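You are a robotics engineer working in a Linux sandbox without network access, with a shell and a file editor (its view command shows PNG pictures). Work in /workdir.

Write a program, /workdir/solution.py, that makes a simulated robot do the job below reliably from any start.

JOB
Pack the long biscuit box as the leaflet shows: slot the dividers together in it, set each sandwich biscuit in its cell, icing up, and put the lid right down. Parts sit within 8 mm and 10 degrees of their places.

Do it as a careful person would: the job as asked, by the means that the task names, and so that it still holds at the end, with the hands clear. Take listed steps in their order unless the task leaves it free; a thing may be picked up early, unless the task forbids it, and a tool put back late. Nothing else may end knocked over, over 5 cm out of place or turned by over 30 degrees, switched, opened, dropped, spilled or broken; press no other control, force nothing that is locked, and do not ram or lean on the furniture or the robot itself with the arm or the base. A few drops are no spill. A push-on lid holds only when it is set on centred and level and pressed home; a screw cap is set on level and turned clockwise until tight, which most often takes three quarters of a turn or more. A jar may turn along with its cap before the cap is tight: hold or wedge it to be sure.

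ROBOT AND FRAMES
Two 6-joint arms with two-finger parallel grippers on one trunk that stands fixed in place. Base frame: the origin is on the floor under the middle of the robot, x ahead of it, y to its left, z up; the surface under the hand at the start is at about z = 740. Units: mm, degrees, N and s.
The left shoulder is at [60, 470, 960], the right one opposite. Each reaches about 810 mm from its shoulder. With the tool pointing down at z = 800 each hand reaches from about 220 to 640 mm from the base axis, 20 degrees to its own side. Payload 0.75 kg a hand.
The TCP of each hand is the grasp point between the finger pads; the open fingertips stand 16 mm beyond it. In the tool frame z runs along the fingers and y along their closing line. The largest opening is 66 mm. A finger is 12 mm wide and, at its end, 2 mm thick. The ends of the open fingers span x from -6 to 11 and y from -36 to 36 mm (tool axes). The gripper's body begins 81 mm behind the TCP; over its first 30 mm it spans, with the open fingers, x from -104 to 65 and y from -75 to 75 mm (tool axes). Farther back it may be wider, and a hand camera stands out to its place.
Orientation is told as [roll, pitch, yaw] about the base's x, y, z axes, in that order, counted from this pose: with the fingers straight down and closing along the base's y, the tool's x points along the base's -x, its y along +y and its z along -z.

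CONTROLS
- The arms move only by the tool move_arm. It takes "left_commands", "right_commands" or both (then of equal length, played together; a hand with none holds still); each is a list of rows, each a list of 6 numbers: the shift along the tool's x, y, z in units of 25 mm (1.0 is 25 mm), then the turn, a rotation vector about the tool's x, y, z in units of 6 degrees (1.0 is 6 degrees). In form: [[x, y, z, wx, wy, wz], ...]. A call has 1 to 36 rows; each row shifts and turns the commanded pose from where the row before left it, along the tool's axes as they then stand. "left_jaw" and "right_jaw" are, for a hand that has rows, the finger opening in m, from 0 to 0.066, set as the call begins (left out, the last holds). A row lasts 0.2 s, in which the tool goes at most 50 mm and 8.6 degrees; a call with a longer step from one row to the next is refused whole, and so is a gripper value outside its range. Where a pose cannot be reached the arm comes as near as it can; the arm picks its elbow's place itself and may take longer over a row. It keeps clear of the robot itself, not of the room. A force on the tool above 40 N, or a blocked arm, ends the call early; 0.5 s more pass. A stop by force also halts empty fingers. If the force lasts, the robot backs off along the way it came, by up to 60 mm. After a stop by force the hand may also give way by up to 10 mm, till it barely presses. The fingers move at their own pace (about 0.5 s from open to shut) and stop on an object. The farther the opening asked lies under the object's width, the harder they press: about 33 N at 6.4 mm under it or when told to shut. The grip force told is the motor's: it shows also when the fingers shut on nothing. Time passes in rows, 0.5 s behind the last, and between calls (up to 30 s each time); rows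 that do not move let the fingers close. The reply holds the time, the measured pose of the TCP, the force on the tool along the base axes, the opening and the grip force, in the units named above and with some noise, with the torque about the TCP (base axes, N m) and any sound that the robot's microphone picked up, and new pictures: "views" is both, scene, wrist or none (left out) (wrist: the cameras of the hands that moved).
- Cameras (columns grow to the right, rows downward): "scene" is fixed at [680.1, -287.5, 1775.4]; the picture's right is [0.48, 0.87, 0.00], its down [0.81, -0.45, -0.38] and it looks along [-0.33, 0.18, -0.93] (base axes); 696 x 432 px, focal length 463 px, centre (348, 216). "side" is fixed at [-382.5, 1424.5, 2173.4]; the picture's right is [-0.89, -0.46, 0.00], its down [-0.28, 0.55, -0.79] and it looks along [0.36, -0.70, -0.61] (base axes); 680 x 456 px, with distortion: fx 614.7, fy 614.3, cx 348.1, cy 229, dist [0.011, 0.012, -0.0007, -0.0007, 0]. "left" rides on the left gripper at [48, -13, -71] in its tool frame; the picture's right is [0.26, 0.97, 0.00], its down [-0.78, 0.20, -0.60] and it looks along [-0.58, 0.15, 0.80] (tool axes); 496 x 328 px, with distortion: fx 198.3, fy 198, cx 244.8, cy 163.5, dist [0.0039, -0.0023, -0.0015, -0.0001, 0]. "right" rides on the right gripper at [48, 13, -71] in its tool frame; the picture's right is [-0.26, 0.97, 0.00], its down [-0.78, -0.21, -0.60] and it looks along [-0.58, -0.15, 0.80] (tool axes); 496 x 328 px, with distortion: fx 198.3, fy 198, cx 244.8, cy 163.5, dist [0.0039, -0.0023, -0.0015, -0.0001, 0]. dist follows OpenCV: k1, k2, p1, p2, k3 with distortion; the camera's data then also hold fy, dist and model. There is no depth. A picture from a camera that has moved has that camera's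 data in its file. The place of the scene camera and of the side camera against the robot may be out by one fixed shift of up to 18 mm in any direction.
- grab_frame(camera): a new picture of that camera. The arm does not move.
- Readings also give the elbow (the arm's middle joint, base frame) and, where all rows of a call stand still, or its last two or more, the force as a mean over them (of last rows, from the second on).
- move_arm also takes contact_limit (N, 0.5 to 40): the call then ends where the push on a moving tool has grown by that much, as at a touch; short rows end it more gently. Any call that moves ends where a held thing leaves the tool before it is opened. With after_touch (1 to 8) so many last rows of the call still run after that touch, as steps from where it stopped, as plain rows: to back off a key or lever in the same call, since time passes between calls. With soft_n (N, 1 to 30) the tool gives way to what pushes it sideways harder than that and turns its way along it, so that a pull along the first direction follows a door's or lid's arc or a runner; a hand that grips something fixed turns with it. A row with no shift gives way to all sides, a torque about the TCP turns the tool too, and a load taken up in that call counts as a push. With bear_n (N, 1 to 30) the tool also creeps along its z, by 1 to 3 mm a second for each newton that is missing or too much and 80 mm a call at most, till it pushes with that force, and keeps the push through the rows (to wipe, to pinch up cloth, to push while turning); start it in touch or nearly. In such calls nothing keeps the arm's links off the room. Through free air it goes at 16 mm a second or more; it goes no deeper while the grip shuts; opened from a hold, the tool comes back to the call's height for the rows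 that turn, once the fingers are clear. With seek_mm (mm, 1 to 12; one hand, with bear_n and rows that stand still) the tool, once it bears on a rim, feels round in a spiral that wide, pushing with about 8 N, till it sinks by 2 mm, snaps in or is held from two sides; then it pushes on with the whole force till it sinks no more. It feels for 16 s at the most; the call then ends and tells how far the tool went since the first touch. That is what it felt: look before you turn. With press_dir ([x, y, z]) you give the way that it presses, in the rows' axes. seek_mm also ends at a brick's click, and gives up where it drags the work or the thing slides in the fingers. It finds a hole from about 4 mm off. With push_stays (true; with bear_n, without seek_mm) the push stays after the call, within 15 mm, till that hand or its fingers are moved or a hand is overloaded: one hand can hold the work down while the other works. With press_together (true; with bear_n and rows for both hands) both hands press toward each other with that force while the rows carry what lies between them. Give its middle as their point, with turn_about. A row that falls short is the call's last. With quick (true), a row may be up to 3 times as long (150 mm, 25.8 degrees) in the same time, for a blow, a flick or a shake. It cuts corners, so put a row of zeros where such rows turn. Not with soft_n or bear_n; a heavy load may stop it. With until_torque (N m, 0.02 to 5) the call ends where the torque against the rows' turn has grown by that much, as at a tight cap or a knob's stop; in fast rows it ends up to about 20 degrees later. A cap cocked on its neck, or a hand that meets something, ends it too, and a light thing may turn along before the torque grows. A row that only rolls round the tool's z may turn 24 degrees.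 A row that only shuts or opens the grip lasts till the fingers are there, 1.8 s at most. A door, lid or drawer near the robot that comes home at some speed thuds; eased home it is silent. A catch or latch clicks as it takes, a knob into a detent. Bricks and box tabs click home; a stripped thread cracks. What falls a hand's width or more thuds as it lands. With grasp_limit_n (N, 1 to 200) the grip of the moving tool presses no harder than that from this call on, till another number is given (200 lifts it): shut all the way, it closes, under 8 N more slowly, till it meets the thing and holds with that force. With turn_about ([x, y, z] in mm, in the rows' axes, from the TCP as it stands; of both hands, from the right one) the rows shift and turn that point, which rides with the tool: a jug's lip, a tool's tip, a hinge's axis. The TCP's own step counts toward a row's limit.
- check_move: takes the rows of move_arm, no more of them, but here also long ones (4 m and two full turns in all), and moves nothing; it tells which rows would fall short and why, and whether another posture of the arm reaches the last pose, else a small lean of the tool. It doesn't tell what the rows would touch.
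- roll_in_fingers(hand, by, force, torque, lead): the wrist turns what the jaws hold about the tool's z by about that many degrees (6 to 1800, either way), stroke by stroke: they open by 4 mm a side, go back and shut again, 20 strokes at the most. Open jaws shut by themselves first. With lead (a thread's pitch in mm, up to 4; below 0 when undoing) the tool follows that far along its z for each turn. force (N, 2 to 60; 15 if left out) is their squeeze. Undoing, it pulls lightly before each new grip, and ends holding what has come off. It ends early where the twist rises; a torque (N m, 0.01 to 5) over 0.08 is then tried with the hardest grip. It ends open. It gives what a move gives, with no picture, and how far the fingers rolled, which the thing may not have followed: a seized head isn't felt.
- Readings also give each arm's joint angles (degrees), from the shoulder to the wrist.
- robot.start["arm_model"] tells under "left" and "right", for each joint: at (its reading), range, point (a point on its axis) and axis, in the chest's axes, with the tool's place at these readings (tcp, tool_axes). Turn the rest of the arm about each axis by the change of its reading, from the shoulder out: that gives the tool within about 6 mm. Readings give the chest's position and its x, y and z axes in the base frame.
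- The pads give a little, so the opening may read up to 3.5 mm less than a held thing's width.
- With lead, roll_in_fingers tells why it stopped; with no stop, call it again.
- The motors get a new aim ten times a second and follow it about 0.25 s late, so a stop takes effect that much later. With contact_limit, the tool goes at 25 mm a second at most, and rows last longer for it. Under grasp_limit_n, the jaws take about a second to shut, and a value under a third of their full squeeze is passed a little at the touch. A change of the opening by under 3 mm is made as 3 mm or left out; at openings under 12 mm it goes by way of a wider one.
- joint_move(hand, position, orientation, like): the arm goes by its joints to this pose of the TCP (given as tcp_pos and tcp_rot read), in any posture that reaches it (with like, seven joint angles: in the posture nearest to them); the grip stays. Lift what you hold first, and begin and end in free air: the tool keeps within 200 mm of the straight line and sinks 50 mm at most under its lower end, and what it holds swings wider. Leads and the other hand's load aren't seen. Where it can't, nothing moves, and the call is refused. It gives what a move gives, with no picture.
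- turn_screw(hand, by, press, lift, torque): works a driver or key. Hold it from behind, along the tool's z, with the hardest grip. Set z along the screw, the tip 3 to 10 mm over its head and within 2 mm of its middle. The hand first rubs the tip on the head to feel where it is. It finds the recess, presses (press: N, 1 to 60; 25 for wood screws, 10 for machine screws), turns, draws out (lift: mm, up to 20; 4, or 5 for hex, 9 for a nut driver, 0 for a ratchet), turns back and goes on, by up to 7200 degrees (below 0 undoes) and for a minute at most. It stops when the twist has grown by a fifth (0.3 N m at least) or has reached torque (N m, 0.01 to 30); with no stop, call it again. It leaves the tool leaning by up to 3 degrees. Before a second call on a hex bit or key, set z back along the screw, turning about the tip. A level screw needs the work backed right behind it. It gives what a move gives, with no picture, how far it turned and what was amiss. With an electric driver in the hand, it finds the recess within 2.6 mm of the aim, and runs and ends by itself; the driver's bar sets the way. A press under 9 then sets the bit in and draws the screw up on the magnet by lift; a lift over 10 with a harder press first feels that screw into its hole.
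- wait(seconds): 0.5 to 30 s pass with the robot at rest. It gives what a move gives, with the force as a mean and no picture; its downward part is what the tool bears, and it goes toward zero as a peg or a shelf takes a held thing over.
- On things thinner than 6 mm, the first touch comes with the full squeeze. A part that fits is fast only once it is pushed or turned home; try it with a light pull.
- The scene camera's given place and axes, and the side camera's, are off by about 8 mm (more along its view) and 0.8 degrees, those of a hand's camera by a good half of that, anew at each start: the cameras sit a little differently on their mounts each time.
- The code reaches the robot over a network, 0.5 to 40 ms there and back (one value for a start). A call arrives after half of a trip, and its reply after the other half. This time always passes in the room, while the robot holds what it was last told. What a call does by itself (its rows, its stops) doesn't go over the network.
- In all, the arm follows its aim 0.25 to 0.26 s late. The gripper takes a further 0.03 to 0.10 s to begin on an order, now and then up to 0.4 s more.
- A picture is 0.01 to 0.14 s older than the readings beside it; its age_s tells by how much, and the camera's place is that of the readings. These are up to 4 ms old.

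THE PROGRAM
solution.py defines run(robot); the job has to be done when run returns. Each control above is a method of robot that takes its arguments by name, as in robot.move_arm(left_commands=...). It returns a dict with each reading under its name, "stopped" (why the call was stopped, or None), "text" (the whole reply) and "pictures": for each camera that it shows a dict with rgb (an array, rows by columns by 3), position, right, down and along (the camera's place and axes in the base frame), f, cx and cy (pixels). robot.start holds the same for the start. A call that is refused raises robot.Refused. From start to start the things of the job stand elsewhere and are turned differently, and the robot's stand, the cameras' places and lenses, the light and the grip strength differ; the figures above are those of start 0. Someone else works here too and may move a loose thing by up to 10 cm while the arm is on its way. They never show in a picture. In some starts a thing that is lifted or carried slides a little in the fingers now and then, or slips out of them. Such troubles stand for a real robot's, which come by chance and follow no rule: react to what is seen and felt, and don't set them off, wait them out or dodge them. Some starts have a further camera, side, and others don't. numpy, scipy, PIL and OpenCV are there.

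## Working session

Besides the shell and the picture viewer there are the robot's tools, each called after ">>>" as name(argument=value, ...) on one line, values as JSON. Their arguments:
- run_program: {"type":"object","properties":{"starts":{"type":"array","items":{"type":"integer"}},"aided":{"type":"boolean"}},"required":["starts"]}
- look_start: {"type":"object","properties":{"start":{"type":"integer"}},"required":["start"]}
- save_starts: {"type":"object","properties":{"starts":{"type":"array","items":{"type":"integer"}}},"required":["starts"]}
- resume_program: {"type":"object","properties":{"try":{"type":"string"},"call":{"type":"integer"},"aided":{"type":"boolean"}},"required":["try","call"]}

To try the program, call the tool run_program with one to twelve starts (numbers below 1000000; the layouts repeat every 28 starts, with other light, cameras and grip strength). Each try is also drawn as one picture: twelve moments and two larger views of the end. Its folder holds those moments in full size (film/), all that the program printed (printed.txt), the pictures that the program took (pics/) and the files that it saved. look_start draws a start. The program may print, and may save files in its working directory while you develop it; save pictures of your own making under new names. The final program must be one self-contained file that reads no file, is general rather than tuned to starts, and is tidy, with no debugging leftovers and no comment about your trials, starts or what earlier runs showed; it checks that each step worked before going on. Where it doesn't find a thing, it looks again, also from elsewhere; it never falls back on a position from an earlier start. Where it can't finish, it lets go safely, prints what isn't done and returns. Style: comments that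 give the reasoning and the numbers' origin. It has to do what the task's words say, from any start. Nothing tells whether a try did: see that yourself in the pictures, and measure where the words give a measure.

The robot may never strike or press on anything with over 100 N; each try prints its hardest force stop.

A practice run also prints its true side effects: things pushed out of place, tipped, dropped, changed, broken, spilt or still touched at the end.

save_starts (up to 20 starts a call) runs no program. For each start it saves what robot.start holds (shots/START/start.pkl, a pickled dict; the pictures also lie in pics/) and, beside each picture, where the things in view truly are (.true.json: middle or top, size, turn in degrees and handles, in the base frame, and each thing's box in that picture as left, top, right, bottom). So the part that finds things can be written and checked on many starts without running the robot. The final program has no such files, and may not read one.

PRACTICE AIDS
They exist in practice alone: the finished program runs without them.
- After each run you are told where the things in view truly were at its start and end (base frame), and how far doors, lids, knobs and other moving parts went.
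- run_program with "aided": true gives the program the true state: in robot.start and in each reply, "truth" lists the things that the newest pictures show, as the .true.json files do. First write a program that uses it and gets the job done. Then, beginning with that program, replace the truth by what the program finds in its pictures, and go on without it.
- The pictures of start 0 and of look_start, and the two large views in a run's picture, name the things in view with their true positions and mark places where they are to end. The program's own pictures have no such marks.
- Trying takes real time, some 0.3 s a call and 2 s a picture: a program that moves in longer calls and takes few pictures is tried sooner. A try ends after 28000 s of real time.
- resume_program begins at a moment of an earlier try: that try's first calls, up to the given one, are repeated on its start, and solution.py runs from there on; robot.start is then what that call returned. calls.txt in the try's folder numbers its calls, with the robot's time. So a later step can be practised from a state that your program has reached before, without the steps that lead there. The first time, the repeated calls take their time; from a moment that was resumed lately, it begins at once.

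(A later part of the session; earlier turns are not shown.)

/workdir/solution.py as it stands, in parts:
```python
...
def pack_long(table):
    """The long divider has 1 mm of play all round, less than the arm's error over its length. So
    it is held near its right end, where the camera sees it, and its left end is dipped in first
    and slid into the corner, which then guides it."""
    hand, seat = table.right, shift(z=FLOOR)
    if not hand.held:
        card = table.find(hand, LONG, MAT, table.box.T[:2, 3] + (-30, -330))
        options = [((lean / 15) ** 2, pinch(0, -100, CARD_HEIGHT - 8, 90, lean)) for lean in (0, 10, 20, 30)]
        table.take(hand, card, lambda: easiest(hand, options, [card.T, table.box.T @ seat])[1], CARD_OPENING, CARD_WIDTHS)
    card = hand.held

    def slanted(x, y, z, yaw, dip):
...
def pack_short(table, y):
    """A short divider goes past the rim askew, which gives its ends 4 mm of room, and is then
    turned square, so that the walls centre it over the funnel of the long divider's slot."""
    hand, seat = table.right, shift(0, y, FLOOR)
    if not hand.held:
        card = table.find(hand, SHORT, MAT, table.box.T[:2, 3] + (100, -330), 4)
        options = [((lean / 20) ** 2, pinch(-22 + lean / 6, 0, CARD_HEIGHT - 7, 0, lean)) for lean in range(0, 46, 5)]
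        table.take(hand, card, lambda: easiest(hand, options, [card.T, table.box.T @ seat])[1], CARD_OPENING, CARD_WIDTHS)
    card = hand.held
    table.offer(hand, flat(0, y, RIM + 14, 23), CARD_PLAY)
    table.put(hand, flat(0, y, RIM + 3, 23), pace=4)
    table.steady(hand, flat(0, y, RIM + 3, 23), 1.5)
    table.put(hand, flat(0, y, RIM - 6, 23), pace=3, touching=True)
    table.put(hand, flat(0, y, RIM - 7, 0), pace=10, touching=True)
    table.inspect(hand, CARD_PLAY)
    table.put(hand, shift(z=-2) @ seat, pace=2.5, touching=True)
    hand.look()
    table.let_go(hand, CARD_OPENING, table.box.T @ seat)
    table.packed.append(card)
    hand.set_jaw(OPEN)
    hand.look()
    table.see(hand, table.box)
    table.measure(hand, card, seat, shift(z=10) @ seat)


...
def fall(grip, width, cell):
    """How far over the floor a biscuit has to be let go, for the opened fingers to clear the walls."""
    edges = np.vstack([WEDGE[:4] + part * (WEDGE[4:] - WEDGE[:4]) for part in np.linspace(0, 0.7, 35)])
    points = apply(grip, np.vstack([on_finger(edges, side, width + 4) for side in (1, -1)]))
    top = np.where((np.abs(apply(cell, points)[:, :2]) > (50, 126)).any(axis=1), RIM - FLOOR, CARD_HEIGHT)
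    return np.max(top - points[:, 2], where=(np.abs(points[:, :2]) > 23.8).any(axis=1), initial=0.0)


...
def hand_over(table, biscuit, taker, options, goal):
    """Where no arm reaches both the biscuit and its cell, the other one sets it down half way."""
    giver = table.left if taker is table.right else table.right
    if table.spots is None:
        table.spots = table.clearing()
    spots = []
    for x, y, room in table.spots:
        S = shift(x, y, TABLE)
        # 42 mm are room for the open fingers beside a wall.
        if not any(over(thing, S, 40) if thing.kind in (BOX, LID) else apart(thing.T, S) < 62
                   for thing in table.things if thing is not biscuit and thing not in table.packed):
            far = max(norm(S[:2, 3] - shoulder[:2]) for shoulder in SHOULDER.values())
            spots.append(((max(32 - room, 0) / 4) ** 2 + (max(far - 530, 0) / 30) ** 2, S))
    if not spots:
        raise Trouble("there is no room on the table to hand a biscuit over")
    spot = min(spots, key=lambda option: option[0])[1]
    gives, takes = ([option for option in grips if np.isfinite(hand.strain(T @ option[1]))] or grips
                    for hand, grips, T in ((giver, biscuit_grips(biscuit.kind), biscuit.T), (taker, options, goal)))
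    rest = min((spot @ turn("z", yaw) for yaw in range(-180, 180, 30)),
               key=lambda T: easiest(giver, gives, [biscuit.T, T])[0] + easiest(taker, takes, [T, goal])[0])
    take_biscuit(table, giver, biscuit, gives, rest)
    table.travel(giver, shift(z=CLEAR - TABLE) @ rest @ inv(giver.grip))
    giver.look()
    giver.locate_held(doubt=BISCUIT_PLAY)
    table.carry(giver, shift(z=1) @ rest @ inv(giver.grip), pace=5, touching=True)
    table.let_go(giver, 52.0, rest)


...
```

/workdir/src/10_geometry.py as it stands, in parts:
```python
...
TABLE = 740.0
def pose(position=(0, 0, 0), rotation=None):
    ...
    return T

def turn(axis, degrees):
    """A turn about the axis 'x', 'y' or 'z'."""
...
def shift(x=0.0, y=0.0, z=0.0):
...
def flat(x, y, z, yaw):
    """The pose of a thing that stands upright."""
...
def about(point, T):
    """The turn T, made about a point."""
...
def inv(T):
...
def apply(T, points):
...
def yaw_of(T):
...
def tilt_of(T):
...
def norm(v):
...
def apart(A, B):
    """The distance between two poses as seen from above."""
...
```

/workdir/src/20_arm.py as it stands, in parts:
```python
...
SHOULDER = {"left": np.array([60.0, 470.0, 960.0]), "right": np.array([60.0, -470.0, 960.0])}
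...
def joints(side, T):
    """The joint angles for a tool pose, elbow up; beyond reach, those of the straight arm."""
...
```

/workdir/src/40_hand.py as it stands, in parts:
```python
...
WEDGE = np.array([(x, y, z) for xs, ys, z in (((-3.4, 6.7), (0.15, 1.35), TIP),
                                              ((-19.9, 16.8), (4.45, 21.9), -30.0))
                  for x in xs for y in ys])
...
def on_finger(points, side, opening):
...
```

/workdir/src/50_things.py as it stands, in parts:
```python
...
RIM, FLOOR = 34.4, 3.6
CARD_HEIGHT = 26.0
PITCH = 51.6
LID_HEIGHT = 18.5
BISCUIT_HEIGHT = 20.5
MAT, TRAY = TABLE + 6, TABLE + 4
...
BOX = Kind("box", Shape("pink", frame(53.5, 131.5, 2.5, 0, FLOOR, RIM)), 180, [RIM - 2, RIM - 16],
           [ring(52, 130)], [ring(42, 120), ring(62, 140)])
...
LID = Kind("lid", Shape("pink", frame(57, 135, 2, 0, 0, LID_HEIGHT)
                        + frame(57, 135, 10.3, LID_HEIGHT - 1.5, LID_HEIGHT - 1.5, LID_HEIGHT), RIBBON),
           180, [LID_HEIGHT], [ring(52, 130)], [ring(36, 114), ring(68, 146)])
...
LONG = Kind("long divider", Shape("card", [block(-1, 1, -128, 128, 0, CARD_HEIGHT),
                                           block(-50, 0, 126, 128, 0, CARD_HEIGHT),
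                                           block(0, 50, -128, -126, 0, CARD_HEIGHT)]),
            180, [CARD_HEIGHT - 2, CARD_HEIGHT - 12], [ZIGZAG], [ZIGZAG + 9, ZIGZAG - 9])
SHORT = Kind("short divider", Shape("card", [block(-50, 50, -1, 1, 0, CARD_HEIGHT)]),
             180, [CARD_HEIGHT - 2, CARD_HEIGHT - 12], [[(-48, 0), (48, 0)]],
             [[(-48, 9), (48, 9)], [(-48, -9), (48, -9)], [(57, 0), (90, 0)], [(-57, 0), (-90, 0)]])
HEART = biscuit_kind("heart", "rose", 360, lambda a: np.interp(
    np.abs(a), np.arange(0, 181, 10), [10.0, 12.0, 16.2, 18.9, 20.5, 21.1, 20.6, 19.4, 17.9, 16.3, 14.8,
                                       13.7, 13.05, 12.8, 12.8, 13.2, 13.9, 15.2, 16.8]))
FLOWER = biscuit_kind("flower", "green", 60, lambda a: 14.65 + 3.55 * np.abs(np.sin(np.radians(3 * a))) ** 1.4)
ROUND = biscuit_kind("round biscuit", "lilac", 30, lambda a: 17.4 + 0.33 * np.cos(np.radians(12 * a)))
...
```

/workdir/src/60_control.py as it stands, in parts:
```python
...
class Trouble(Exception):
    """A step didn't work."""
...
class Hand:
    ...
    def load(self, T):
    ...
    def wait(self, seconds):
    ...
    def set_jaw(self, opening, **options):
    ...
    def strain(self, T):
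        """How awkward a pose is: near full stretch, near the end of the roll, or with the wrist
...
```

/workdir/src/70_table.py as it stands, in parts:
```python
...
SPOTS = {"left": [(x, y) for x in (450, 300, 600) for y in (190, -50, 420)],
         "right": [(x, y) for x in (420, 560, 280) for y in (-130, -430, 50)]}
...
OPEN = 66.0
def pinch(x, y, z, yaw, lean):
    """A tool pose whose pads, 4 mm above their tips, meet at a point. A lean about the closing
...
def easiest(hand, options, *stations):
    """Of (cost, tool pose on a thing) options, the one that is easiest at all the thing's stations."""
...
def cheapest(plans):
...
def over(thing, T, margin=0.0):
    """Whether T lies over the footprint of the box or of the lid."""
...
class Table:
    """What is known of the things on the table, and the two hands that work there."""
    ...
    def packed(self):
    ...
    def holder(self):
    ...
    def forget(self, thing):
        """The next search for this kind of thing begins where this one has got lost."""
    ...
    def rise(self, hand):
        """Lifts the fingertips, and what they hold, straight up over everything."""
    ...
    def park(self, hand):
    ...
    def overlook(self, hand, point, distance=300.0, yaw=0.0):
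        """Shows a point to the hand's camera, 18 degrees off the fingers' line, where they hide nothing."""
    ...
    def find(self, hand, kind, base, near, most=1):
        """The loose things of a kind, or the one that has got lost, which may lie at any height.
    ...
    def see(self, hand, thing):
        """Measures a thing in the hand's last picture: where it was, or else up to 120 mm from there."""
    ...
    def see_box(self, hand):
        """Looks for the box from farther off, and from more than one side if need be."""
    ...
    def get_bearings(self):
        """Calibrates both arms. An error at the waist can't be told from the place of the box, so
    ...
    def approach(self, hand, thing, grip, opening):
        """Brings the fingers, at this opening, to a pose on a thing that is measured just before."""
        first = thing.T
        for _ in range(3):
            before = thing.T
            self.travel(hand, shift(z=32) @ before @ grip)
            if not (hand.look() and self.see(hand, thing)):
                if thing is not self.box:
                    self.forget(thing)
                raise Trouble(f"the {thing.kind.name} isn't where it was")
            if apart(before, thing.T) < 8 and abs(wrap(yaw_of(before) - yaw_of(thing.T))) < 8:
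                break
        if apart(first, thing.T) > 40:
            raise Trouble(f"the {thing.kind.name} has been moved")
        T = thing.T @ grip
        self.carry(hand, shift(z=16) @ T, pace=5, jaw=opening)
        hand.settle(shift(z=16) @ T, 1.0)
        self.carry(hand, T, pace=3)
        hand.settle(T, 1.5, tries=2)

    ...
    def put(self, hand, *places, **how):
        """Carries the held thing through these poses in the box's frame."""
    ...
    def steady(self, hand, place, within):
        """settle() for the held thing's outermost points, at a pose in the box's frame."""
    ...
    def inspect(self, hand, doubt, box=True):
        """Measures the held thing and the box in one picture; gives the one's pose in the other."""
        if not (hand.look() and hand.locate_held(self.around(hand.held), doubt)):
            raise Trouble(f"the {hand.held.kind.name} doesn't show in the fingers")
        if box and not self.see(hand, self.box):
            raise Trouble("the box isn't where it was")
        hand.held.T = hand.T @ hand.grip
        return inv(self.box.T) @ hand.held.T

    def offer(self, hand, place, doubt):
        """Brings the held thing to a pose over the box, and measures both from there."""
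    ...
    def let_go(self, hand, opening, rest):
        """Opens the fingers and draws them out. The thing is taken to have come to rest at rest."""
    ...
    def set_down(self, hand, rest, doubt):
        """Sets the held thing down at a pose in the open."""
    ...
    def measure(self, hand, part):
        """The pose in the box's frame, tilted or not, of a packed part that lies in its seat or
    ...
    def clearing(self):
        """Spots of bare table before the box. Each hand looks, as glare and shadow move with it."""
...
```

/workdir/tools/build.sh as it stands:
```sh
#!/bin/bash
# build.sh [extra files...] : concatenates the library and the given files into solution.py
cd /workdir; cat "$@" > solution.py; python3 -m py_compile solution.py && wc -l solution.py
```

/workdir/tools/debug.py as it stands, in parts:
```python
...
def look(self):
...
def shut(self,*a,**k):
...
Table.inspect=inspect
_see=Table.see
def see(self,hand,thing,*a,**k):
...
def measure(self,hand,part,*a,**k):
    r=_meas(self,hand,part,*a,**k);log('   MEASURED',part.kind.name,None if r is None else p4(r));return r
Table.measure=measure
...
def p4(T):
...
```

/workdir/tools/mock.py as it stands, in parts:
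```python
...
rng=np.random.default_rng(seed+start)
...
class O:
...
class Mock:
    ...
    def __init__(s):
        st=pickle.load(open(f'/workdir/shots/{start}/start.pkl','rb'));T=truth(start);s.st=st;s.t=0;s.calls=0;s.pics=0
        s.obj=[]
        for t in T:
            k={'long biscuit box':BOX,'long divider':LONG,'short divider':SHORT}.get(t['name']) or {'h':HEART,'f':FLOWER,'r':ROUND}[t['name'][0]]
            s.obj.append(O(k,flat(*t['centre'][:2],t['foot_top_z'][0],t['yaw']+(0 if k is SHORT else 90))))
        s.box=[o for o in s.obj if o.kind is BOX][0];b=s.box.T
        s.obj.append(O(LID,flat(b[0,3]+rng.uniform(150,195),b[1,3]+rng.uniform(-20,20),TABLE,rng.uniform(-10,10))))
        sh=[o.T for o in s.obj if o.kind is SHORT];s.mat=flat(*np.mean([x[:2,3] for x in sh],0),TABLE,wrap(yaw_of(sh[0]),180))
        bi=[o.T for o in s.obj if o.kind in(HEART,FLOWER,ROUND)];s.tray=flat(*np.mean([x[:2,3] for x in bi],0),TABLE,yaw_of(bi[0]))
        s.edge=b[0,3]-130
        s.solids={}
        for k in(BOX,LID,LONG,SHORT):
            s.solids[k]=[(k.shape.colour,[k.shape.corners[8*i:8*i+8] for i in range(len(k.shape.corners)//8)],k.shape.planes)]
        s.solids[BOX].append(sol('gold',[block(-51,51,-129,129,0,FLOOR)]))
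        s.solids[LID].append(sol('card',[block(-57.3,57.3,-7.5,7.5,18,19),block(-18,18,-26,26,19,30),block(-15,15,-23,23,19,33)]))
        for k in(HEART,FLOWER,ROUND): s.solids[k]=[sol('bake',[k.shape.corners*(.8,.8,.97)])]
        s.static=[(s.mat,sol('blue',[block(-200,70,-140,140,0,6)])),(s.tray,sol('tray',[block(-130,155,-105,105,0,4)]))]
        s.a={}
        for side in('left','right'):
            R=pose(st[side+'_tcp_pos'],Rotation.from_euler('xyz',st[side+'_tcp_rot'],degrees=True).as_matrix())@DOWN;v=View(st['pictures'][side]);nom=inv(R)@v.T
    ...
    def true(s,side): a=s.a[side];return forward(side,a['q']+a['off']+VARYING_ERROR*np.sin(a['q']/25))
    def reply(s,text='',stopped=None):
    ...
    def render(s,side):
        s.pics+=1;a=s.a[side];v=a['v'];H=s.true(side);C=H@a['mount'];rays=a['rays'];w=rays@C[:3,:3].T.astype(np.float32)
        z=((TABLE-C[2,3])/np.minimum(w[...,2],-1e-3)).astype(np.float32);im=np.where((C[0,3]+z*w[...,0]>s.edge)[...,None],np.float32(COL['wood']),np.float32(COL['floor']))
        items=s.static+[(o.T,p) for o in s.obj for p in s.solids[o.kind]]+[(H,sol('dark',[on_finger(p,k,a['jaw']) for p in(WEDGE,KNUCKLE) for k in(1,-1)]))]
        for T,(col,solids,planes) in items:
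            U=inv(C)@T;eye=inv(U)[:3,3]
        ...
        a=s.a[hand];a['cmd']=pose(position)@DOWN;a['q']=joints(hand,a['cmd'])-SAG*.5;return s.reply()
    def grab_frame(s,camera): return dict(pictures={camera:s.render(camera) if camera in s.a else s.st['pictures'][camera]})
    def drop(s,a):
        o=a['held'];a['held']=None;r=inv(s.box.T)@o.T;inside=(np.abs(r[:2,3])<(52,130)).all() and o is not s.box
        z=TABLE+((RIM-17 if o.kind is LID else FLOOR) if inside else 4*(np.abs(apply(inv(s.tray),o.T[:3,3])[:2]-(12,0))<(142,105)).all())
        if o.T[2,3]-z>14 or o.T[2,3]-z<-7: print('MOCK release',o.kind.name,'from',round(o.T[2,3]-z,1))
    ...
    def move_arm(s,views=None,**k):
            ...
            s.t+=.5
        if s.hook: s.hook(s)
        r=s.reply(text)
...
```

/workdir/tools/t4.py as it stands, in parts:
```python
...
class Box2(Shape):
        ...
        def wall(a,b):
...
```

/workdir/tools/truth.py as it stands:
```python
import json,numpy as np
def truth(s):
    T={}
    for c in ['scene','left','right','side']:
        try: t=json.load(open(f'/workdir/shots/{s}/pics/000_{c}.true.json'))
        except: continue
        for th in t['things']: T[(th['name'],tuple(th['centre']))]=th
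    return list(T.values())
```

```bash
cd /workdir && cat > src/80_job.py <<'EOF'

# ---------------------------------------------------------------------------------------------
# Checking what has been packed.
# ---------------------------------------------------------------------------------------------

# How far a part may be from its seat: sideways, in height, tilted and turned. These lie inside the
# job's 8 mm and 10 degrees by what a picture may err. The lid may have pushed the box along.
LIMITS = {LONG: (4, 3.5, 1.8, 2), SHORT: (5, 4, 5, 4.5), LID: (25, 4, 2, 8),
          HEART: (6.5, 4.5, 7, 7), FLOWER: (6.5, 4.5, 7, 7), ROUND: (6.5, 4.5, 7, 16)}


def faults(kind, seat, found):
    error = inv(seat) @ found
    return np.abs([norm(error[:2, 3]), error[2, 3], tilt_of(error), yaw_of(error)]) > LIMITS[kind]


def examine(table, hand, part):
    """Where a packed part lies in the box; None if it doesn't show. The hand's last picture serves
    first. A fault is believed only when a second view shows one too."""
    seen = []
    for yaw in (None, 0, 50, -50):
        if yaw is None or (table.overlook(hand, part.T[:3, 3], 200, yaw) and (part.kind is LID or table.see(hand, table.box))):
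            found = table.measure(hand, part)
            if found is not None:
                seen.append(found)
                if len(seen) == 2 or not faults(part.kind, part.seat, found).any():
                    break
    return seen[-1] if seen else None


def glance(table, hand, box=True):
    """Looks down past the opened fingers."""
    hand.set_jaw(OPEN)
    hand.look()
    if box and not table.see(hand, table.box):
        table.see_box(hand)


def confirm(table, hand, part):
    """Makes sure that a part sits in its seat. One that doesn't counts as loose again."""
    found = examine(table, hand, part)
    for _ in range(2):
        if part.kind is SHORT and found is not None and faults(SHORT, part.seat, found).tolist() == [0, 0, 0, 1]:
            square_up(table, part.seat)
            found = examine(table, table.right, part)
    if found is None:
        table.forget(part)
        raise Trouble(f"the {part.kind.name} doesn't show in its place")
    if faults(part.kind, part.seat, found).any():
        part.T, part.seat, part.level_doubt = table.box.T @ found, None, 2.0
        raise Trouble(f"the {part.kind.name} doesn't sit right")


# ---------------------------------------------------------------------------------------------
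# The dividers.
# ---------------------------------------------------------------------------------------------

# The pads square up a card between them, so it can only slide and turn in its own plane.
CARD_PLAY = (3, 0.4, 3, 0.5, 2, 0.5)
CARD_OPENING = 20.0
CARD_GRIPS = {LONG: [((lean / 15) ** 2, pinch(0, -100, CARD_HEIGHT - 8, 90, lean)) for lean in (0, 10, 20, 30)],
              SHORT: [((lean / 20) ** 2, pinch(-22 + lean / 6, 0, CARD_HEIGHT - 7, 0, lean)) for lean in range(0, 46, 5)]}


def fetch_card(table, kind, seat):
    """The dividers stand on the mat to the right of the box, the short ones behind the long one."""
    hand = table.right
    card = table.find(hand, kind, MAT, table.box.T[:2, 3] + (-30 if kind is LONG else 100, -330), 4)[0]
    # A divider is the same from either end.
    _, grip, card.T = cheapest((*easiest(hand, CARD_GRIPS[kind], T, table.box.T @ seat), T)
                               for T in (card.T, card.T @ turn("z", 180)))
    table.take(hand, card, grip, CARD_OPENING, (0.3, 4.0))


def insert_long(table, hand, seat):
    """The long divider has 1 mm of play all round, less than the arm's error over its length. So
    it is held near its right end, where the camera sees it, and its left end is dipped in first
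    and slid into the corner, which then guides it."""
    def slanted(x, y, z, yaw, dip):
        return shift(x, y, z) @ about((0, -128, 0), turn("z", yaw) @ turn("x", -dip))

    table.offer(hand, slanted(0, -8, RIM + 16, -1.5, 0), CARD_PLAY)
    table.put(hand, slanted(0, -8, RIM + 18, -1.5, 2), slanted(0, -8, RIM + 4, -1.5, 3.5), pace=4)
    table.put(hand, slanted(-1, -4, RIM + 4, 0, 3.5), slanted(-1, 1, RIM + 4, 0, 3.5), pace=2, touching=True)
    table.inspect(hand, CARD_PLAY)
    table.put(hand, slanted(-1, 1.2, RIM + 7, -0.2, 3.5), slanted(-1, 1.2, RIM - 7, -0.2, 3), pace=2, touching=True)
    table.inspect(hand, CARD_PLAY)
    # Drawn back, the far end is free of the wall, where its friction would have a long lever.
    table.put(hand, slanted(0, -1.5, RIM - 10, 0, 3), shift(0, -1, -1) @ seat, pace=3, touching=True)
    if faults(LONG, seat, table.inspect(hand, CARD_PLAY))[1:3].any():
        raise Trouble("the long divider doesn't go down")
    return CARD_OPENING


def insert_short(table, hand, seat):
    """A short divider goes past the rim askew, which gives its ends 4 mm of room, and is then
    turned square, so that the walls centre it over the funnel of the long divider's slot."""
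    y = seat[1, 3]
    table.offer(hand, flat(0, y, RIM + 14, 23), CARD_PLAY)
    table.put(hand, flat(0, y, RIM + 3, 23), pace=4)
    table.steady(hand, flat(0, y, RIM + 3, 23), 1.5)
    table.put(hand, flat(0, y, RIM - 6, 23), pace=3, touching=True)
    table.put(hand, flat(0, y, RIM - 7, 0), pace=10, touching=True)
    table.inspect(hand, CARD_PLAY)
    # Beside the slot it stays 12 mm high, and is then slid along till it drops in.
    for aside in (0, 4, -4):
        table.put(hand, shift(0, aside, -2) @ seat, pace=2.5, touching=True)
        if hand.held.T[2, 3] < (table.box.T @ seat)[2, 3] + 5:
            return CARD_OPENING
    raise Trouble("the short divider doesn't go into its slot")


def square_up(table, seat):
    """A short divider can swivel in its slot. A pinch on its top edge, above the biscuits, sets it square."""
    hand = table.right
    _, grip = easiest(hand, CARD_GRIPS[SHORT], table.box.T @ seat)
    tips = apply(grip, WEDGE[:4])[:, 2].min()
    table.approach(hand, table.box, shift(z=CARD_HEIGHT - 4 - tips) @ seat @ grip, 26.0)
    hand.shut(GENTLE)
    hand.set_jaw(14.0)
    table.rise(hand)
    glance(table, hand)


# ---------------------------------------------------------------------------------------------
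# The biscuits.
# ---------------------------------------------------------------------------------------------

# Where the pads find two faces opposite each other: x, y and the tool's yaw.
HOLDS = {HEART: [(x, y, yaw + half) for half in (0, 180) for x, y, yaw in ((6.6, 0, 0), (2, -3.8, 44), (2, 3.8, -44))],
         FLOWER: [(0, 0, yaw) for yaw in range(30, 360, 60)],
         ROUND: [(0, 0, yaw) for yaw in range(0, 360, 15)]}
# Well under the 7 N that dent baked goods.
GENTLE = 3.0
BISCUIT_PLAY = (3, 2, 2, 2, 3, 5)


def breadth(kind, grip):
    return np.ptp(apply(inv(grip), kind.shape.corners)[:, 1])


def fall(kind, grip, cell):
    """How far over the floor a biscuit has to be let go, for the opened fingers to clear the walls."""
    edges = np.vstack([WEDGE[:4] + part * (WEDGE[4:] - WEDGE[:4]) for part in np.linspace(0, 0.7, 35)])
    points = apply(grip, np.vstack([on_finger(edges, side, breadth(kind, grip) + 3) for side in (1, -1)]))
    top = np.where((np.abs(apply(cell, points)[:, :2]) > (50, 126)).any(axis=1), RIM - FLOOR, CARD_HEIGHT)
    return np.max(top - points[:, 2], where=(np.abs(points[:, :2]) > 23.8).any(axis=1), initial=0.0)


def biscuit_grips(kind, cell=None):
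    options = []
    for (x, y, yaw), lean in itertools.product(HOLDS[kind], range(0, 36, 7)):
        grip = pinch(x, y, BISCUIT_HEIGHT - 4, yaw, lean)
        options.append(((lean / 20) ** 2 + (0 if cell is None else (fall(kind, grip, cell) / 7) ** 2), grip))
    return options


def take_biscuit(table, hand, biscuit, grip):
    width = breadth(biscuit.kind, grip)
    opening = width + 17
    if over(table.box, biscuit.T):
        # In a cell the fingers have just room, and only near the top.
        place, opening = inv(table.box.T) @ biscuit.T, width + 5
        grip = shift(z=np.clip(fall(biscuit.kind, grip, place) + FLOOR - place[2, 3], 0, 4)) @ grip
    # A biscuit is soft, and gives by up to 8 mm.
    table.take(hand, biscuit, grip, opening, (width - 13, width + 4), GENTLE)


def take_stock(table):
    """Finds the biscuits on the tray to the left. They stand alike, so the hearts tell how all face."""
    hearts = table.find(table.left, HEART, TRAY, SPOTS["left"][0], 4)
    table.front = np.median([yaw_of(heart.T) for heart in hearts])
    for yaw in (None, 0, 55, -55):
        wanted = {kind: sum(k is kind for k, _ in PLAN) - len(table.loose(kind)) for kind in HOLDS}
        middle = np.mean([thing.T[:2, 3] for kind in HOLDS for thing in table.loose(kind)], axis=0)
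        if any(wanted.values()) and (yaw is None or table.overlook(table.left, (*middle, TABLE), 270, yaw)):
            for kind, most in wanted.items():
                table.spot(table.left, kind, TRAY, middle, most)


def hand_over(table, biscuit, taker, options, goal):
    """Where no arm reaches both the biscuit and its cell, the other one sets it down half way."""
    giver = table.left if taker is table.right else table.right
    if table.spots is None:
        table.spots = table.clearing()
    spots = []
    for x, y, room in table.spots:
        S = shift(x, y, TABLE)
        # 40 mm are room for the open fingers beside a wall.
        if not any(over(thing, S, 40) if thing.kind in (BOX, LID) else apart(thing.T, S) < 62
                   for thing in table.things if thing is not biscuit and thing.seat is None):
            far = max(norm(S[:2, 3] - shoulder[:2]) for shoulder in SHOULDER.values())
            spots.append(((max(32 - room, 0) / 4) ** 2 + (max(far - 530, 0) / 30) ** 2 + (max(265 - x, 0) / 12) ** 2, S))
    gives, takes = ([option for option in grips if np.isfinite(hand.strain(T @ option[1]))] or grips
                    for hand, grips, T in ((giver, biscuit_grips(biscuit.kind), biscuit.T), (taker, options, goal)))
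    plans = [(np.inf, None, None)]
    for cost, spot in sorted(spots, key=lambda spot: spot[0])[:12:3]:
        for rest in (spot @ turn("z", yaw) for yaw in range(-180, 180, 30)):
            giving, grip = easiest(giver, gives, biscuit.T, rest)
            plans.append((cost + giving + easiest(taker, takes, rest, goal)[0], grip, rest))
    _, grip, rest = cheapest(plans)
    if grip is None:
        table.spots = None
        raise Trouble("there is no room on the table to hand a biscuit over")
    take_biscuit(table, giver, biscuit, grip)
    table.set_down(giver, rest, BISCUIT_PLAY)


def fetch_biscuit(table, kind, cell):
    if table.front is None:
        take_stock(table)
    loose = table.find(table.left, kind, TRAY, SPOTS["left"][0])
    loose = [thing for thing in loose if over(table.box, thing.T)] or loose
    options, goal = biscuit_grips(kind, cell), table.box.T @ cell
    plans = [(*easiest(hand, options, thing.T, goal), hand, thing) for hand in table.hands for thing in loose]
    # Other things being equal, the biscuits that the right arm can reach are kept for its cells.
    cost, grip, hand, biscuit = min(plans, key=lambda plan: plan[0] - plan[3].T[1, 3] / 300)
    if cost > 7:
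        hand = min(table.hands, key=lambda hand: easiest(hand, options, goal)[0])
        biscuit = max(loose, key=lambda thing: apart(thing.T, pose(SHOULDER[hand.side])))
        hand_over(table, biscuit, hand, options, goal)
        _, grip = easiest(hand, options, biscuit.T, goal)
    take_biscuit(table, hand, biscuit, grip)


def insert_biscuit(table, hand, cell):
    kind, above = hand.held.kind, shift(z=RIM) @ cell
    table.offer(hand, shift(z=10) @ above, BISCUIT_PLAY)
    table.put(hand, above, pace=3)
    table.steady(hand, above, 1.2)
    table.put(hand, shift(z=fall(kind, inv(hand.grip), cell) + 0.5) @ cell, pace=4, touching=True)
    return breadth(kind, inv(hand.grip)) + 3


# ---------------------------------------------------------------------------------------------
# The lid.
# ---------------------------------------------------------------------------------------------

LID_PLAY = (4, 2, 3, 1.5, 3, 2)
# The bow is 46 mm long and 30 wide. It is best held by its ends, else by two of its corners.
LID_GRIPS = [(cost + (lean / 25) ** 2, pinch(0, 0, LID_HEIGHT + 7 + lean / 15, yaw, lean))
             for yaw, cost in ((0, 0), (33, 2), (-33, 2)) for lean in range(0, 49, 4)]


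def fetch_lid(table, kind, seat):
    if not table.loose(LID) and LID not in table.lost:
        # A last look at everything, before it is covered.
        table.see_box(table.right)
        for part in table.packed():
            confirm(table, table.right, part)
    lid = table.find(table.right, LID, TABLE, table.box.T[:2, 3] + (150, 0))[0]

    def take(*places):
        cost, grip, hand, goal = cheapest((*easiest(hand, LID_GRIPS, lid.T, table.box.T @ place), hand, table.box.T @ place)
                                          for hand in table.hands for place in places)
        return cost, hand, goal, lambda: table.take(hand, lid, grip, OPEN, (38, 60), 25.0)

    if take(seat)[0] > 4 and not over(table.box, lid.T):
        # A grip that reaches so far is a poor one for fitting the lid: it is laid across the box first.
        _, hand, rest, do = take(*(flat(0, 0, RIM, yaw) for yaw in (-55, -40, -25, 25, 40, 55)))
        do()
        table.set_down(hand, rest, LID_PLAY)
    take(seat)[3]()


def insert_lid(table, hand, seat):
    """The lid has 1.5 mm of play, so one corner is hooked over the box's corner first and drawn
    against it; the rest then comes down square."""
    def hooked(out, z, slant):
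        return shift(-out, -out, z) @ about((-57, -135, 0), turn("x", 1.7 * slant) @ turn("y", -4 * slant))

    table.offer(hand, hooked(5, RIM + 12, 0), LID_PLAY)
    table.put(hand, hooked(5, RIM + 12, 1), hooked(5, RIM + 2, 1), pace=3)
    table.inspect(hand, LID_PLAY)
    table.put(hand, hooked(5, RIM + 5, 1), hooked(5, RIM - 6, 1), pace=2.5, touching=True)
    table.put(hand, hooked(-2.5, RIM - 6, 1), pace=2, touching=True)
    table.put(hand, hooked(-1.5, RIM - 8, 0), pace=2, touching=True)
    # Aimed 6 mm too deep, the soft arm presses it home with some 6 N.
    table.put(hand, shift(z=-6) @ seat, pace=2, touching=True)
    if faults(LID, seat, table.inspect(hand, LID_PLAY, box=False))[1:3].any():
        raise Trouble("the lid doesn't go down")
    return OPEN
EOF
cat > src/90_run.py <<'EOF'


# ---------------------------------------------------------------------------------------------
# The job.
# ---------------------------------------------------------------------------------------------

# The leaflet's steps, as parts and their seats in the box: the long divider, the short ones, the
# back row of biscuits and the front row, each from the left, and the lid.
ROWS = {26: (HEART, FLOWER, ROUND, HEART, FLOWER), -26: (FLOWER, HEART, ROUND, FLOWER, HEART)}
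PLAN = ([(LONG, shift(z=FLOOR))] + [(SHORT, shift(0, (1.5 - i) * PITCH, FLOOR)) for i in range(4)]
        + [(kind, shift(x, (2 - i) * PITCH, FLOOR)) for x, row in ROWS.items() for i, kind in enumerate(row)]
        + [(LID, shift(z=RIM + 2 - LID_HEIGHT))])
WAYS = {LONG: (fetch_card, insert_long), SHORT: (fetch_card, insert_short), LID: (fetch_lid, insert_lid),
        **{kind: (fetch_biscuit, insert_biscuit) for kind in HOLDS}}


def undone(table):
    return [(kind, seat) for kind, seat in PLAN if not any(part.seat is seat for part in table.packed())]


def pack(table, kind, seat):
    """One step of the leaflet. After a failed attempt the part may still be in a hand."""
    fetch, insert = WAYS[kind]
    if not table.holder():
        fetch(table, kind, seat)
    hand = table.holder()
    part = hand.held
    opening = insert(table, hand, seat)
    part.seat, part.level_doubt = seat, 0.5
    table.let_go(hand, opening, table.box.T @ seat)
    glance(table, hand, box=kind is not LID)
    # The fingers may have swivelled a short divider beside a biscuit's cell.
    beside = [card for card in table.packed() if kind in HOLDS and card.kind is SHORT and apart(card.seat, seat) < PITCH]
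    for checked in [part] + beside:
        confirm(table, hand, checked)


def put_back(table):
    """Sets what a hand holds down where it came from."""
    hand = table.holder()
    if hand:
        table.set_down(hand, hand.source, BISCUIT_PLAY)


def run(robot):
    table = Table(robot)
    troubles = in_a_row = 0
    while undone(table) and in_a_row < 6 and troubles < 20:
        try:
            # After two failures a new grip may help, but a divider wouldn't stand up again.
            if in_a_row in (2, 4) and undone(table)[0][0] not in CARD_GRIPS:
                put_back(table)
            if table.box is None:
                table.get_bearings()
            pack(table, *undone(table)[0])
            in_a_row = 0
        except (Trouble, robot.Refused) as trouble:
            print(f"Trouble: {trouble}.")
            troubles, in_a_row = troubles + 1, in_a_row + 1
    for finish in (put_back, lambda table: table.park(table.right), lambda table: table.park(table.left)):
        try:
            finish(table)
        except (Trouble, robot.Refused) as trouble:
            print(f"Trouble: {trouble}.")
    left_out = ", ".join(kind.name for kind, _ in undone(table))
    print(f"Not done. Still to be packed: {left_out}." if left_out else "The box is packed and its lid is down.")
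EOF
python3 - <<'EOF'
p='/workdir/src/70_table.py';s=open(p).read()
s=s.replace('''            if not (hand.look() and self.see(hand, thing)):
                if thing is not self.box:
                    self.forget(thing)
''','''            if not (hand.look() and self.see(hand, thing)):
                if thing is self.box:
                    self.see_box(hand)
                else:
                    self.forget(thing)
''')
s=s.replace('''        if box and not self.see(hand, self.box):
            raise''','''        if box and not self.see(hand, self.box):
            self.see_box(hand)
            raise''')
open(p,'w').write(s)
p='/workdir/tools/debug.py';s=open(p).read()
a=s.index('_see=Table.see');b=s.index('_meas=')
s=s[:a]+s[b:]
s=s.replace("None if r is None else p4(r));return r","None if r is None else p4(inv(part.seat)@r));return r")
open(p,'w').write(s)
p='/workdir/tools/mock.py';s=open(p).read()
s=s.replace("    def grab_frame","    def wait(s,seconds): s.t+=seconds;return s.reply()\n    def grab_frame")
s=s.replace("s.obj.append(O(LID,flat(b[0,3]+rng.uniform(150,195),b[1,3]+rng.uniform(-20,20),TABLE,rng.uniform(-10,10))))","import json;l=json.load(open('/workdir/tools/lids.json'))[str(start%28)];s.obj.append(O(LID,flat(max(l[0],b[0,3]+140),l[1],TABLE,0)))")
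s=s.replace("((RIM-17 if o.kind is LID else FLOOR)","(((RIM-16.5 if abs(yaw_of(r))<5 else RIM) if o.kind is LID else FLOOR)")
s=s.replace("        if s.hook: s.hook(s)","        if s.hook: s.hook(s)")
s=s.replace("                H=s.true(side)\n                if a['held']:","""                H=s.true(side)
                if a['held'] and a['held'].kind is LID and (H@a['grip'])[2,3]<TABLE+17.9 and apart(H,s.box.T)<30:
                    U=shift(z=TABLE+17.9-(H@a['grip'])[2,3])@H;a['q']=a['q']+joints(side,U)-joints(side,H);H=s.true(side)
                if a['held']:""")
open(p,'w').write(s)
EOF
tools/build.sh src/*.py tools/debug.py && (timeout 550 python3 tools/mock.py 17 > /tmp/m17.txt 2>&1 & timeout 550 python3 tools/mock.py 19 > /tmp/m19.txt 2>&1; wait; cat /tmp/m17.txt /tmp/m19.txt)
```

```text
1504 solution.py
Trouble: the long divider doesn't show in the fingers.
Trouble: the long divider doesn't show in the fingers.
Trouble: the long divider doesn't show in the fingers.
Trouble: the long divider doesn't show in the fingers.
Trouble: the long divider doesn't show in the fingers.
Trouble: the long divider doesn't show in the fingers.
Not done. Still to be packed: long divider, short divider, short divider, short divider, short divider, heart, flower, round biscuit, heart, flower, flower, heart, round biscuit, flower, heart, lid.
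mock 17: t=163 calls=99 pics=38 real=20 lo- sh- sh- sh- sh- he- fl- ro- he- fl- fl- he- ro- fl- he- li-
Trouble: the short divider isn't where it was.
Trouble: the round biscuit doesn't sit right.
MOCK release heart from 32.7
Trouble: the heart doesn't sit right.
Trouble: the fingers have missed the heart.
Trouble: the fingers have missed the heart.
Trouble: the fingers have missed the heart.
Trouble: the fingers have missed the heart.
Trouble: the fingers have missed the heart.
Not done. Still to be packed: heart, round biscuit, flower, heart, lid.
mock 19: t=579 calls=362 pics=85 real=49 lo(0,-1,-0) sh(-1,42,0) sh(-0,-76,0) sh(0,77,-0) sh(-1,-26,-0) he(25,-53,-0) fl(25,-104,-0) ro- he- fl(25,53,-0) fl- he(-30,42,0) ro(25,-1,-0) fl(-27,104,0) he(26,103,-1) li-
```

```bash
cd /workdir && grep -v ' mv ' runs/mock17/log.txt | sed -n '/^shut/,$p' | head -12 | cut -c1-150; echo; grep -v ' mv ' runs/mock19/log.txt | grep -B9 -A3 'TROUBLE' | head -70 | cut -c1-150
```

```text
shut right 1.0 5.0 [331.1 -440.4 759.0] yaw 75.44 tilt 0.12 0.06
look 14 right t=58.3 open 1.0 [421.3 -101.7 802.4] yaw 85.41 tilt 0.55 0.18
   fit 13 <genexpr> long divider m56 s1.00 pic 14 [ 0.14 -0.08 -0.35  0.01 -0.07 -0.08]
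   fit 14 <genexpr> long divider m56 s1.00 pic 14 [ 0.14 -0.08 -0.33  0.01 -0.07 -0.09]
   fit 15 locate box m158 s1.00 pic 14 
      -> box [430.6 4.5 740.1] yaw -3.41 tilt 0.00 0.00 off [-0.84  1.05  0.67 -1.26  3.12  0.02]
   IN BOX long divider [-0.4 -8.2 48.4] yaw -1.02 tilt -0.09 0.32
look 15 right t=63.2 open 1.0 [423.6 -91.7 790.4] yaw 86.44 tilt -0.01 3.63
   fit 16 <genexpr> long divider m56 s1.00 pic 15 [-0.   -0.01  0.01  0.   -0.02 -0.  ]
   fit 17 <genexpr> long divider m56 s1.00 pic 15 [-0.   -0.02  0.03  0.01 -0.01 -0.  ]
   fit 18 locate box m187 s1.00 pic 15 
      -> box [431.2 4.6 740.1] yaw -3.30 tilt 0.00 0.00 off [-0.84  1.08  0.67 -1.42  3.    0.06]

   fit 64 locate box m225 s0.83 pic 33 
      -> box [333.6 -123.3 740.1] yaw 0.13 tilt 0.00 0.00 off [ 0.09  0.38  0.03  1.99 -1.49 -2.16]
   fit 65 measure short divider m63 s0.98 pic 33 [-1.04 -0.74 -0.47 -0.04  0.2  -0.09]
   fit 66 measure short divider m54 s0.81 pic 33 [-1.    0.27 -0.19 -0.96 -0.18 -0.04]
   fit 67 measure short divider m63 s0.98 pic 33 [-0.8  -0.92 -0.44 -0.07  0.41 11.88]
   fit 68 measure short divider m64 s1.00 pic 33 [ -1.25  -0.5   -0.51  -0.04   0.01 -12.05]
   MEASURED short divider [-1.0 -0.7 -0.5] yaw -0.09 tilt -0.04 0.20
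look 34 right t=186.8 open 66.0 [374.0 -531.7 792.6] yaw -12.97 tilt -0.05 -0.25
   fit 69 locate short divider m0 s0.00 pic 34 
TROUBLE the short divider isn't where it was
look 35 right t=189.6 open 66.0 [350.9 -551.4 936.9] yaw 19.95 tilt -0.24 -0.21
   fit 70 locate short divider m37 s0.49 pic 35 
   fit 71 locate short divider m38 s0.54 pic 35 
--
   fit 140 measure round biscuit m72 s1.00 pic 56 [-0.68 -7.21 -0.17  1.13  0.95  0.29]
   fit 141 measure round biscuit m61 s0.85 pic 56 [-6.6  -3.95 -3.37  1.83  1.53 -0.25]
   MEASURED round biscuit [-0.7 -7.2 -0.2] yaw 0.29 tilt 1.13 0.94
look 57 left t=328.9 open 66.0 [312.7 -97.7 828.0] yaw -29.89 tilt 0.01 -24.80
   fit 142 locate box m183 s0.69 pic 57 
      -> box [335.9 -124.0 740.0] yaw -0.38 tilt 0.00 0.00 off [ 0.35  0.71  0.48 -1.43  1.55 -2.32]
   fit 143 measure round biscuit m72 s1.00 pic 57 [-0.57 -7.44  0.05  0.84  0.29 -0.04]
   fit 144 measure round biscuit m56 s0.78 pic 57 [-6.4  -3.34 -4.08  2.18  1.65  0.07]
   MEASURED round biscuit [-0.6 -7.4 0.0] yaw -0.04 tilt 0.84 0.29
TROUBLE the round biscuit doesn't sit right
look 58 right t=335.6 open 66.0 [363.7 -129.1 791.4] yaw 44.48 tilt 0.88 -7.59
   fit 145 locate round biscuit m66 s1.00 pic 58 
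      -> round biscuit [360.7 -130.9 743.5] yaw -0.52 tilt 0.84 0.29 off [ 0.09  0.33 -0.01  1.77 -1.56 -2.17]
--
   fit 214 measure heart m62 s0.94 pic 79 [-3.52 -8.67 -1.5   1.09 -0.25 -0.3 ]
   fit 215 measure heart m19 s0.26 pic 79 [-0.27 -6.98 -0.31  1.09 -0.   -3.6 ]
   MEASURED heart [-3.5 -8.7 -1.5] yaw -0.30 tilt 1.09 -0.25
look 80 left t=522.0 open 66.0 [290.6 -47.4 843.5] yaw -49.70 tilt -0.21 -10.06
   fit 216 locate box m250 s0.98 pic 80 
      -> box [336.3 -122.9 740.6] yaw -0.17 tilt 0.00 0.00 off [ 0.36  0.67  0.49 -1.46  1.72 -2.39]
   fit 217 measure heart m67 s1.00 pic 80 [-3.39 -8.68  0.21  1.45 -0.2   0.33]
   fit 218 measure heart m52 s0.72 pic 80 [-6.29 -4.3  -2.01  2.82  0.96 -0.38]
   MEASURED heart [-3.4 -8.7 0.2] yaw 0.33 tilt 1.45 -0.20
TROUBLE the heart doesn't sit right
look 81 right t=528.7 open 66.0 [315.5 -79.7 791.9] yaw 0.15 tilt 1.55 -0.27
   fit 219 locate heart m64 s1.00 pic 81 
      -> heart [306.3 -79.2 744.3] yaw 0.38 tilt 1.45 -0.21 off [ 0.09  0.29 -0.06  1.82 -1.8  -2.16]
shut right 1.0 5.0 [313.9 -80.2 759.7] yaw 0.31 tilt 1.28 -0.08
TROUBLE the fingers have missed the heart
look 82 right t=538.7 open 66.0 [314.2 -79.9 793.9] yaw 0.42 tilt 1.52 -0.22
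   fit 220 locate heart m62 s0.94 pic 82 
      -> heart [306.3 -79.0 744.3] yaw 0.35 tilt 1.45 -0.21 off [ 0.09  0.29 -0.06  1.85 -1.83 -2.16]
shut right 1.0 5.0 [314.8 -79.2 760.5] yaw 0.39 tilt 1.51 -0.28
TROUBLE the fingers have missed the heart
look 83 right t=548.5 open 66.0 [315.2 -78.7 795.3] yaw 0.31 tilt 1.66 -0.40
   fit 221 locate heart m62 s0.94 pic 83 
      -> heart [306.2 -78.7 744.3] yaw 0.25 tilt 1.45 -0.20 off [ 0.09  0.29 -0.06  1.91 -1.87 -2.16]
shut right 1.0 5.0 [314.2 -80.3 758.2] yaw 0.15 tilt 1.18 -0.05
TROUBLE the fingers have missed the heart
look 84 right t=558.5 open 66.0 [315.6 -77.9 796.4] yaw 0.28 tilt 1.82 -0.49
   fit 222 locate heart m66 s0.97 pic 84 
      -> heart [306.2 -78.4 744.4] yaw 0.30 tilt 1.45 -0.20 off [ 0.09  0.3  -0.06  1.95 -1.92 -2.16]
shut right 1.0 5.0 [313.2 -79.3 758.8] yaw 0.33 tilt 1.24 -0.05
TROUBLE the fingers have missed the heart
look 85 right t=568.5 open 66.0 [314.9 -77.4 795.6] yaw 0.35 tilt 1.78 -0.38
   fit 223 locate heart m64 s0.94 pic 85 
      -> heart [306.2 -78.3 744.3] yaw 0.35 tilt 1.45 -0.21 off [ 0.08  0.29 -0.07  2.   -1.94 -2.16]
shut right 1.0 5.0 [313.7 -79.4 759.5] yaw 0.30 tilt 1.28 -0.13
TROUBLE the fingers have missed the heart
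```

```bash
cd /workdir && grep -B14 -m1 'TROUBLE' runs/mock17/log.txt | cut -c1-130; echo; grep -n 'short divider \[' runs/mock19/log.txt | head -5 | cut -c1-100;  sed -n '/^look 53 /,/^look 56 /p' runs/mock19/log.txt | cut -c1-150;  sed -n '/^look 77 /,/^look 79 /p' runs/mock19/log.txt | cut -c1-150; python3 tools/show.py mock19 2 0.7 69 70
```

```text
   fit 18 locate box m187 s1.00 pic 15 
      -> box [431.2 4.6 740.1] yaw -3.30 tilt 0.00 0.00 off [-0.84  1.08  0.67 -1.42  3.    0.06]
   IN BOX long divider [-0.7 0.5 30.3] yaw -0.13 tilt -3.56 -0.25
      mv r by [  0.14   0.32 -10.51] err [-0.57 -0.91 -0.33] str 536 sag [-0.01 -1.04 -0.35 -0.01 -0.11  0.06]
look 16 right t=66.6 open 1.0 [424.0 -92.2 779.2] yaw 86.41 tilt 0.12 3.12
   fit 19 <genexpr> long divider m38 s1.00 pic 16 [-0.01  0.   -0.01 -0.   -0.03 -0.01]
   fit 20 <genexpr> long divider m38 s1.00 pic 16 [-0.    0.01 -0.02  0.   -0.03 -0.01]
   fit 21 locate box m180 s0.99 pic 16 
      -> box [430.9 4.8 740.1] yaw -3.32 tilt 0.00 0.00 off [-0.85  1.08  0.67 -1.33  3.06  0.05]
   IN BOX long divider [-1.1 0.1 20.4] yaw -0.20 tilt -3.01 0.18
      mv r by [  1.26  -2.04 -22.95] err [-1.85 -1.24 -3.57] str 524 sag [-0.01 -1.04 -0.35 -0.01 -0.11  0.06]
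look 17 right t=70.0 open 1.0 [423.5 -96.2 752.7] yaw 86.47 tilt 0.42 0.42
   fit 22 <genexpr> long divider m7 s0.78 pic 17 [-0.   -0.02  0.05  0.04 -0.01 -0.  ]
   fit 23 <genexpr> long divider m9 s1.00 pic 17 [-0.04 -0.42  0.98  0.94 -0.47  0.01]
TROUBLE the long divider doesn't show in the fingers

100:      -> short divider [405.0 -486.5 746.0] yaw -13.10 tilt 0.00 0.00 off [ 0.09  0.27 -0.1   1.
102:      -> short divider [427.7 -388.6 746.0] yaw -13.01 tilt 0.00 0.00 off [ 0.09  0.27 -0.09  1.
104:      -> short divider [392.4 -535.3 746.0] yaw -13.06 tilt 0.00 0.00 off [ 0.09  0.28 -0.07  1.
106:      -> short divider [392.4 -535.6 746.0] yaw -13.04 tilt 0.00 0.00 off [ 0.09  0.28 -0.07  1.
110:      -> short divider [406.1 -486.3 746.0] yaw -12.88 tilt 0.00 0.00 off [ 0.09  0.33 -0.03  1.
look 53 left t=313.8 open 35.5 [362.7 -126.2 800.3] yaw -45.23 tilt 0.15 -27.83
   fit 132 <genexpr> round biscuit m53 s1.00 pic 53 [-0.44  0.21 -0.52 -0.28 -0.33 -0.07]
   fit 133 <genexpr> round biscuit m52 s1.00 pic 53 [-0.39  0.23 -0.59 -0.4  -0.29 -0.26]
   fit 134 locate box m69 s0.61 pic 53 
      -> box [335.5 -139.1 740.0] yaw 0.06 tilt 0.00 0.00 off [ 0.37  0.66  0.43 -2.28  1.06 -2.8 ]
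   IN BOX round biscuit [24.6 12.1 49.3] yaw 0.28 tilt -0.87 -0.05
      mv l by [  1.46 -12.35  -1.34] err [-0.29  0.51 -2.88] str 588 sag [ 0.   -1.07 -0.39 -0.02 -0.1   0.02]
look 54 left t=315.6 open 35.5 [363.8 -140.5 798.4] yaw -45.20 tilt 0.06 -27.35
   fit 135 <genexpr> round biscuit m52 s0.98 pic 54 [ 0.04  0.02 -0.06 -0.09  0.05 -0.19]
   fit 136 <genexpr> round biscuit m52 s0.98 pic 54 [ 0.04  0.03 -0.07 -0.16  0.05 -0.29]
   fit 137 locate box m63 s0.62 pic 54 
      -> box [334.7 -137.0 740.0] yaw -0.11 tilt 0.00 0.00 off [ 0.37  0.7   0.43 -2.49  0.99 -2.89]
   IN BOX round biscuit [26.0 -2.5 45.6] yaw 0.53 tilt -0.04 0.39
      mv l by [-0.09  2.43 -7.63] err [-0.45 -0.75  1.8 ] str 585 sag [ 0.04 -0.99 -0.42 -0.07 -0.07  0.13]
      mv l by [  0.45   0.75 -26.86] err [ 0.62  1.62 -2.89] str 585 sag [ 0.04 -0.99 -0.42 -0.07 -0.07  0.13]
      mv l by [ 0.    0.   25.25] err [-0.22  0.19 -1.21] str 585 sag [ 0.04 -0.99 -0.42 -0.07 -0.07  0.13]
look 55 left t=324.3 open 66.0 [363.6 -137.6 788.7] yaw -45.61 tilt 0.05 -27.38
   fit 138 locate box m40 s0.39 pic 55 
      mv l by [-112.54   48.94  104.08] err [ 0.19  0.19 -2.3 ] str 554 sag [ 0.04 -1.12 -0.38 -0.09 -0.09  0.1 ]
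look 56 left t=326.7 open 66.0 [252.6 -86.4 892.9] yaw -30.42 tilt 0.86 -20.06
look 77 left t=509.2 open 66.0 [303.4 -75.4 794.4] yaw -43.27 tilt -0.01 -7.62
   fit 207 locate box m133 s0.66 pic 77 
      -> box [324.1 -130.5 740.4] yaw 0.43 tilt 0.00 0.00 off [ 0.4   2.28  1.2  -3.39  0.65 -2.81]
   fit 208 measure heart m15 s0.21 pic 77 [-1.28  3.   -0.56 -0.46 -0.23  3.74]
   fit 209 measure heart m5 s0.07 pic 77 [ 0.85  1.21 -0.09 -0.18  0.12  0.6 ]
   MEASURED heart None
      mv l by [-32.23  14.71  46.38] err [ 0.8  -0.46  2.31] str 553 sag [ 0.04 -1.06 -0.39 -0.01 -0.11  0.01]
look 78 left t=511.4 open 66.0 [274.9 -64.2 853.1] yaw -30.30 tilt 0.10 -11.22
   fit 210 locate box m210 s0.68 pic 78 
      -> box [310.3 -125.5 740.6] yaw 0.19 tilt 0.00 0.00 off [ 0.41  2.53  1.41 -4.34  1.23 -2.86]
   fit 211 measure heart m34 s0.47 pic 78 [-3.27  3.62 -0.9  -0.6  -0.8  -0.21]
   fit 212 measure heart m10 s0.14 pic 78 [-2.9   1.95 -0.66 -0.4  -0.59  2.43]
   MEASURED heart None
      mv l by [18.55 -9.35  7.52] err [ 0.14  0.81 -2.06] str 570 sag [ 0.01 -1.14 -0.43  0.02 -0.11 -0.02]
look 79 left t=516.4 open 66.0 [296.0 -71.3 864.9] yaw 64.00 tilt -3.14 9.33
```

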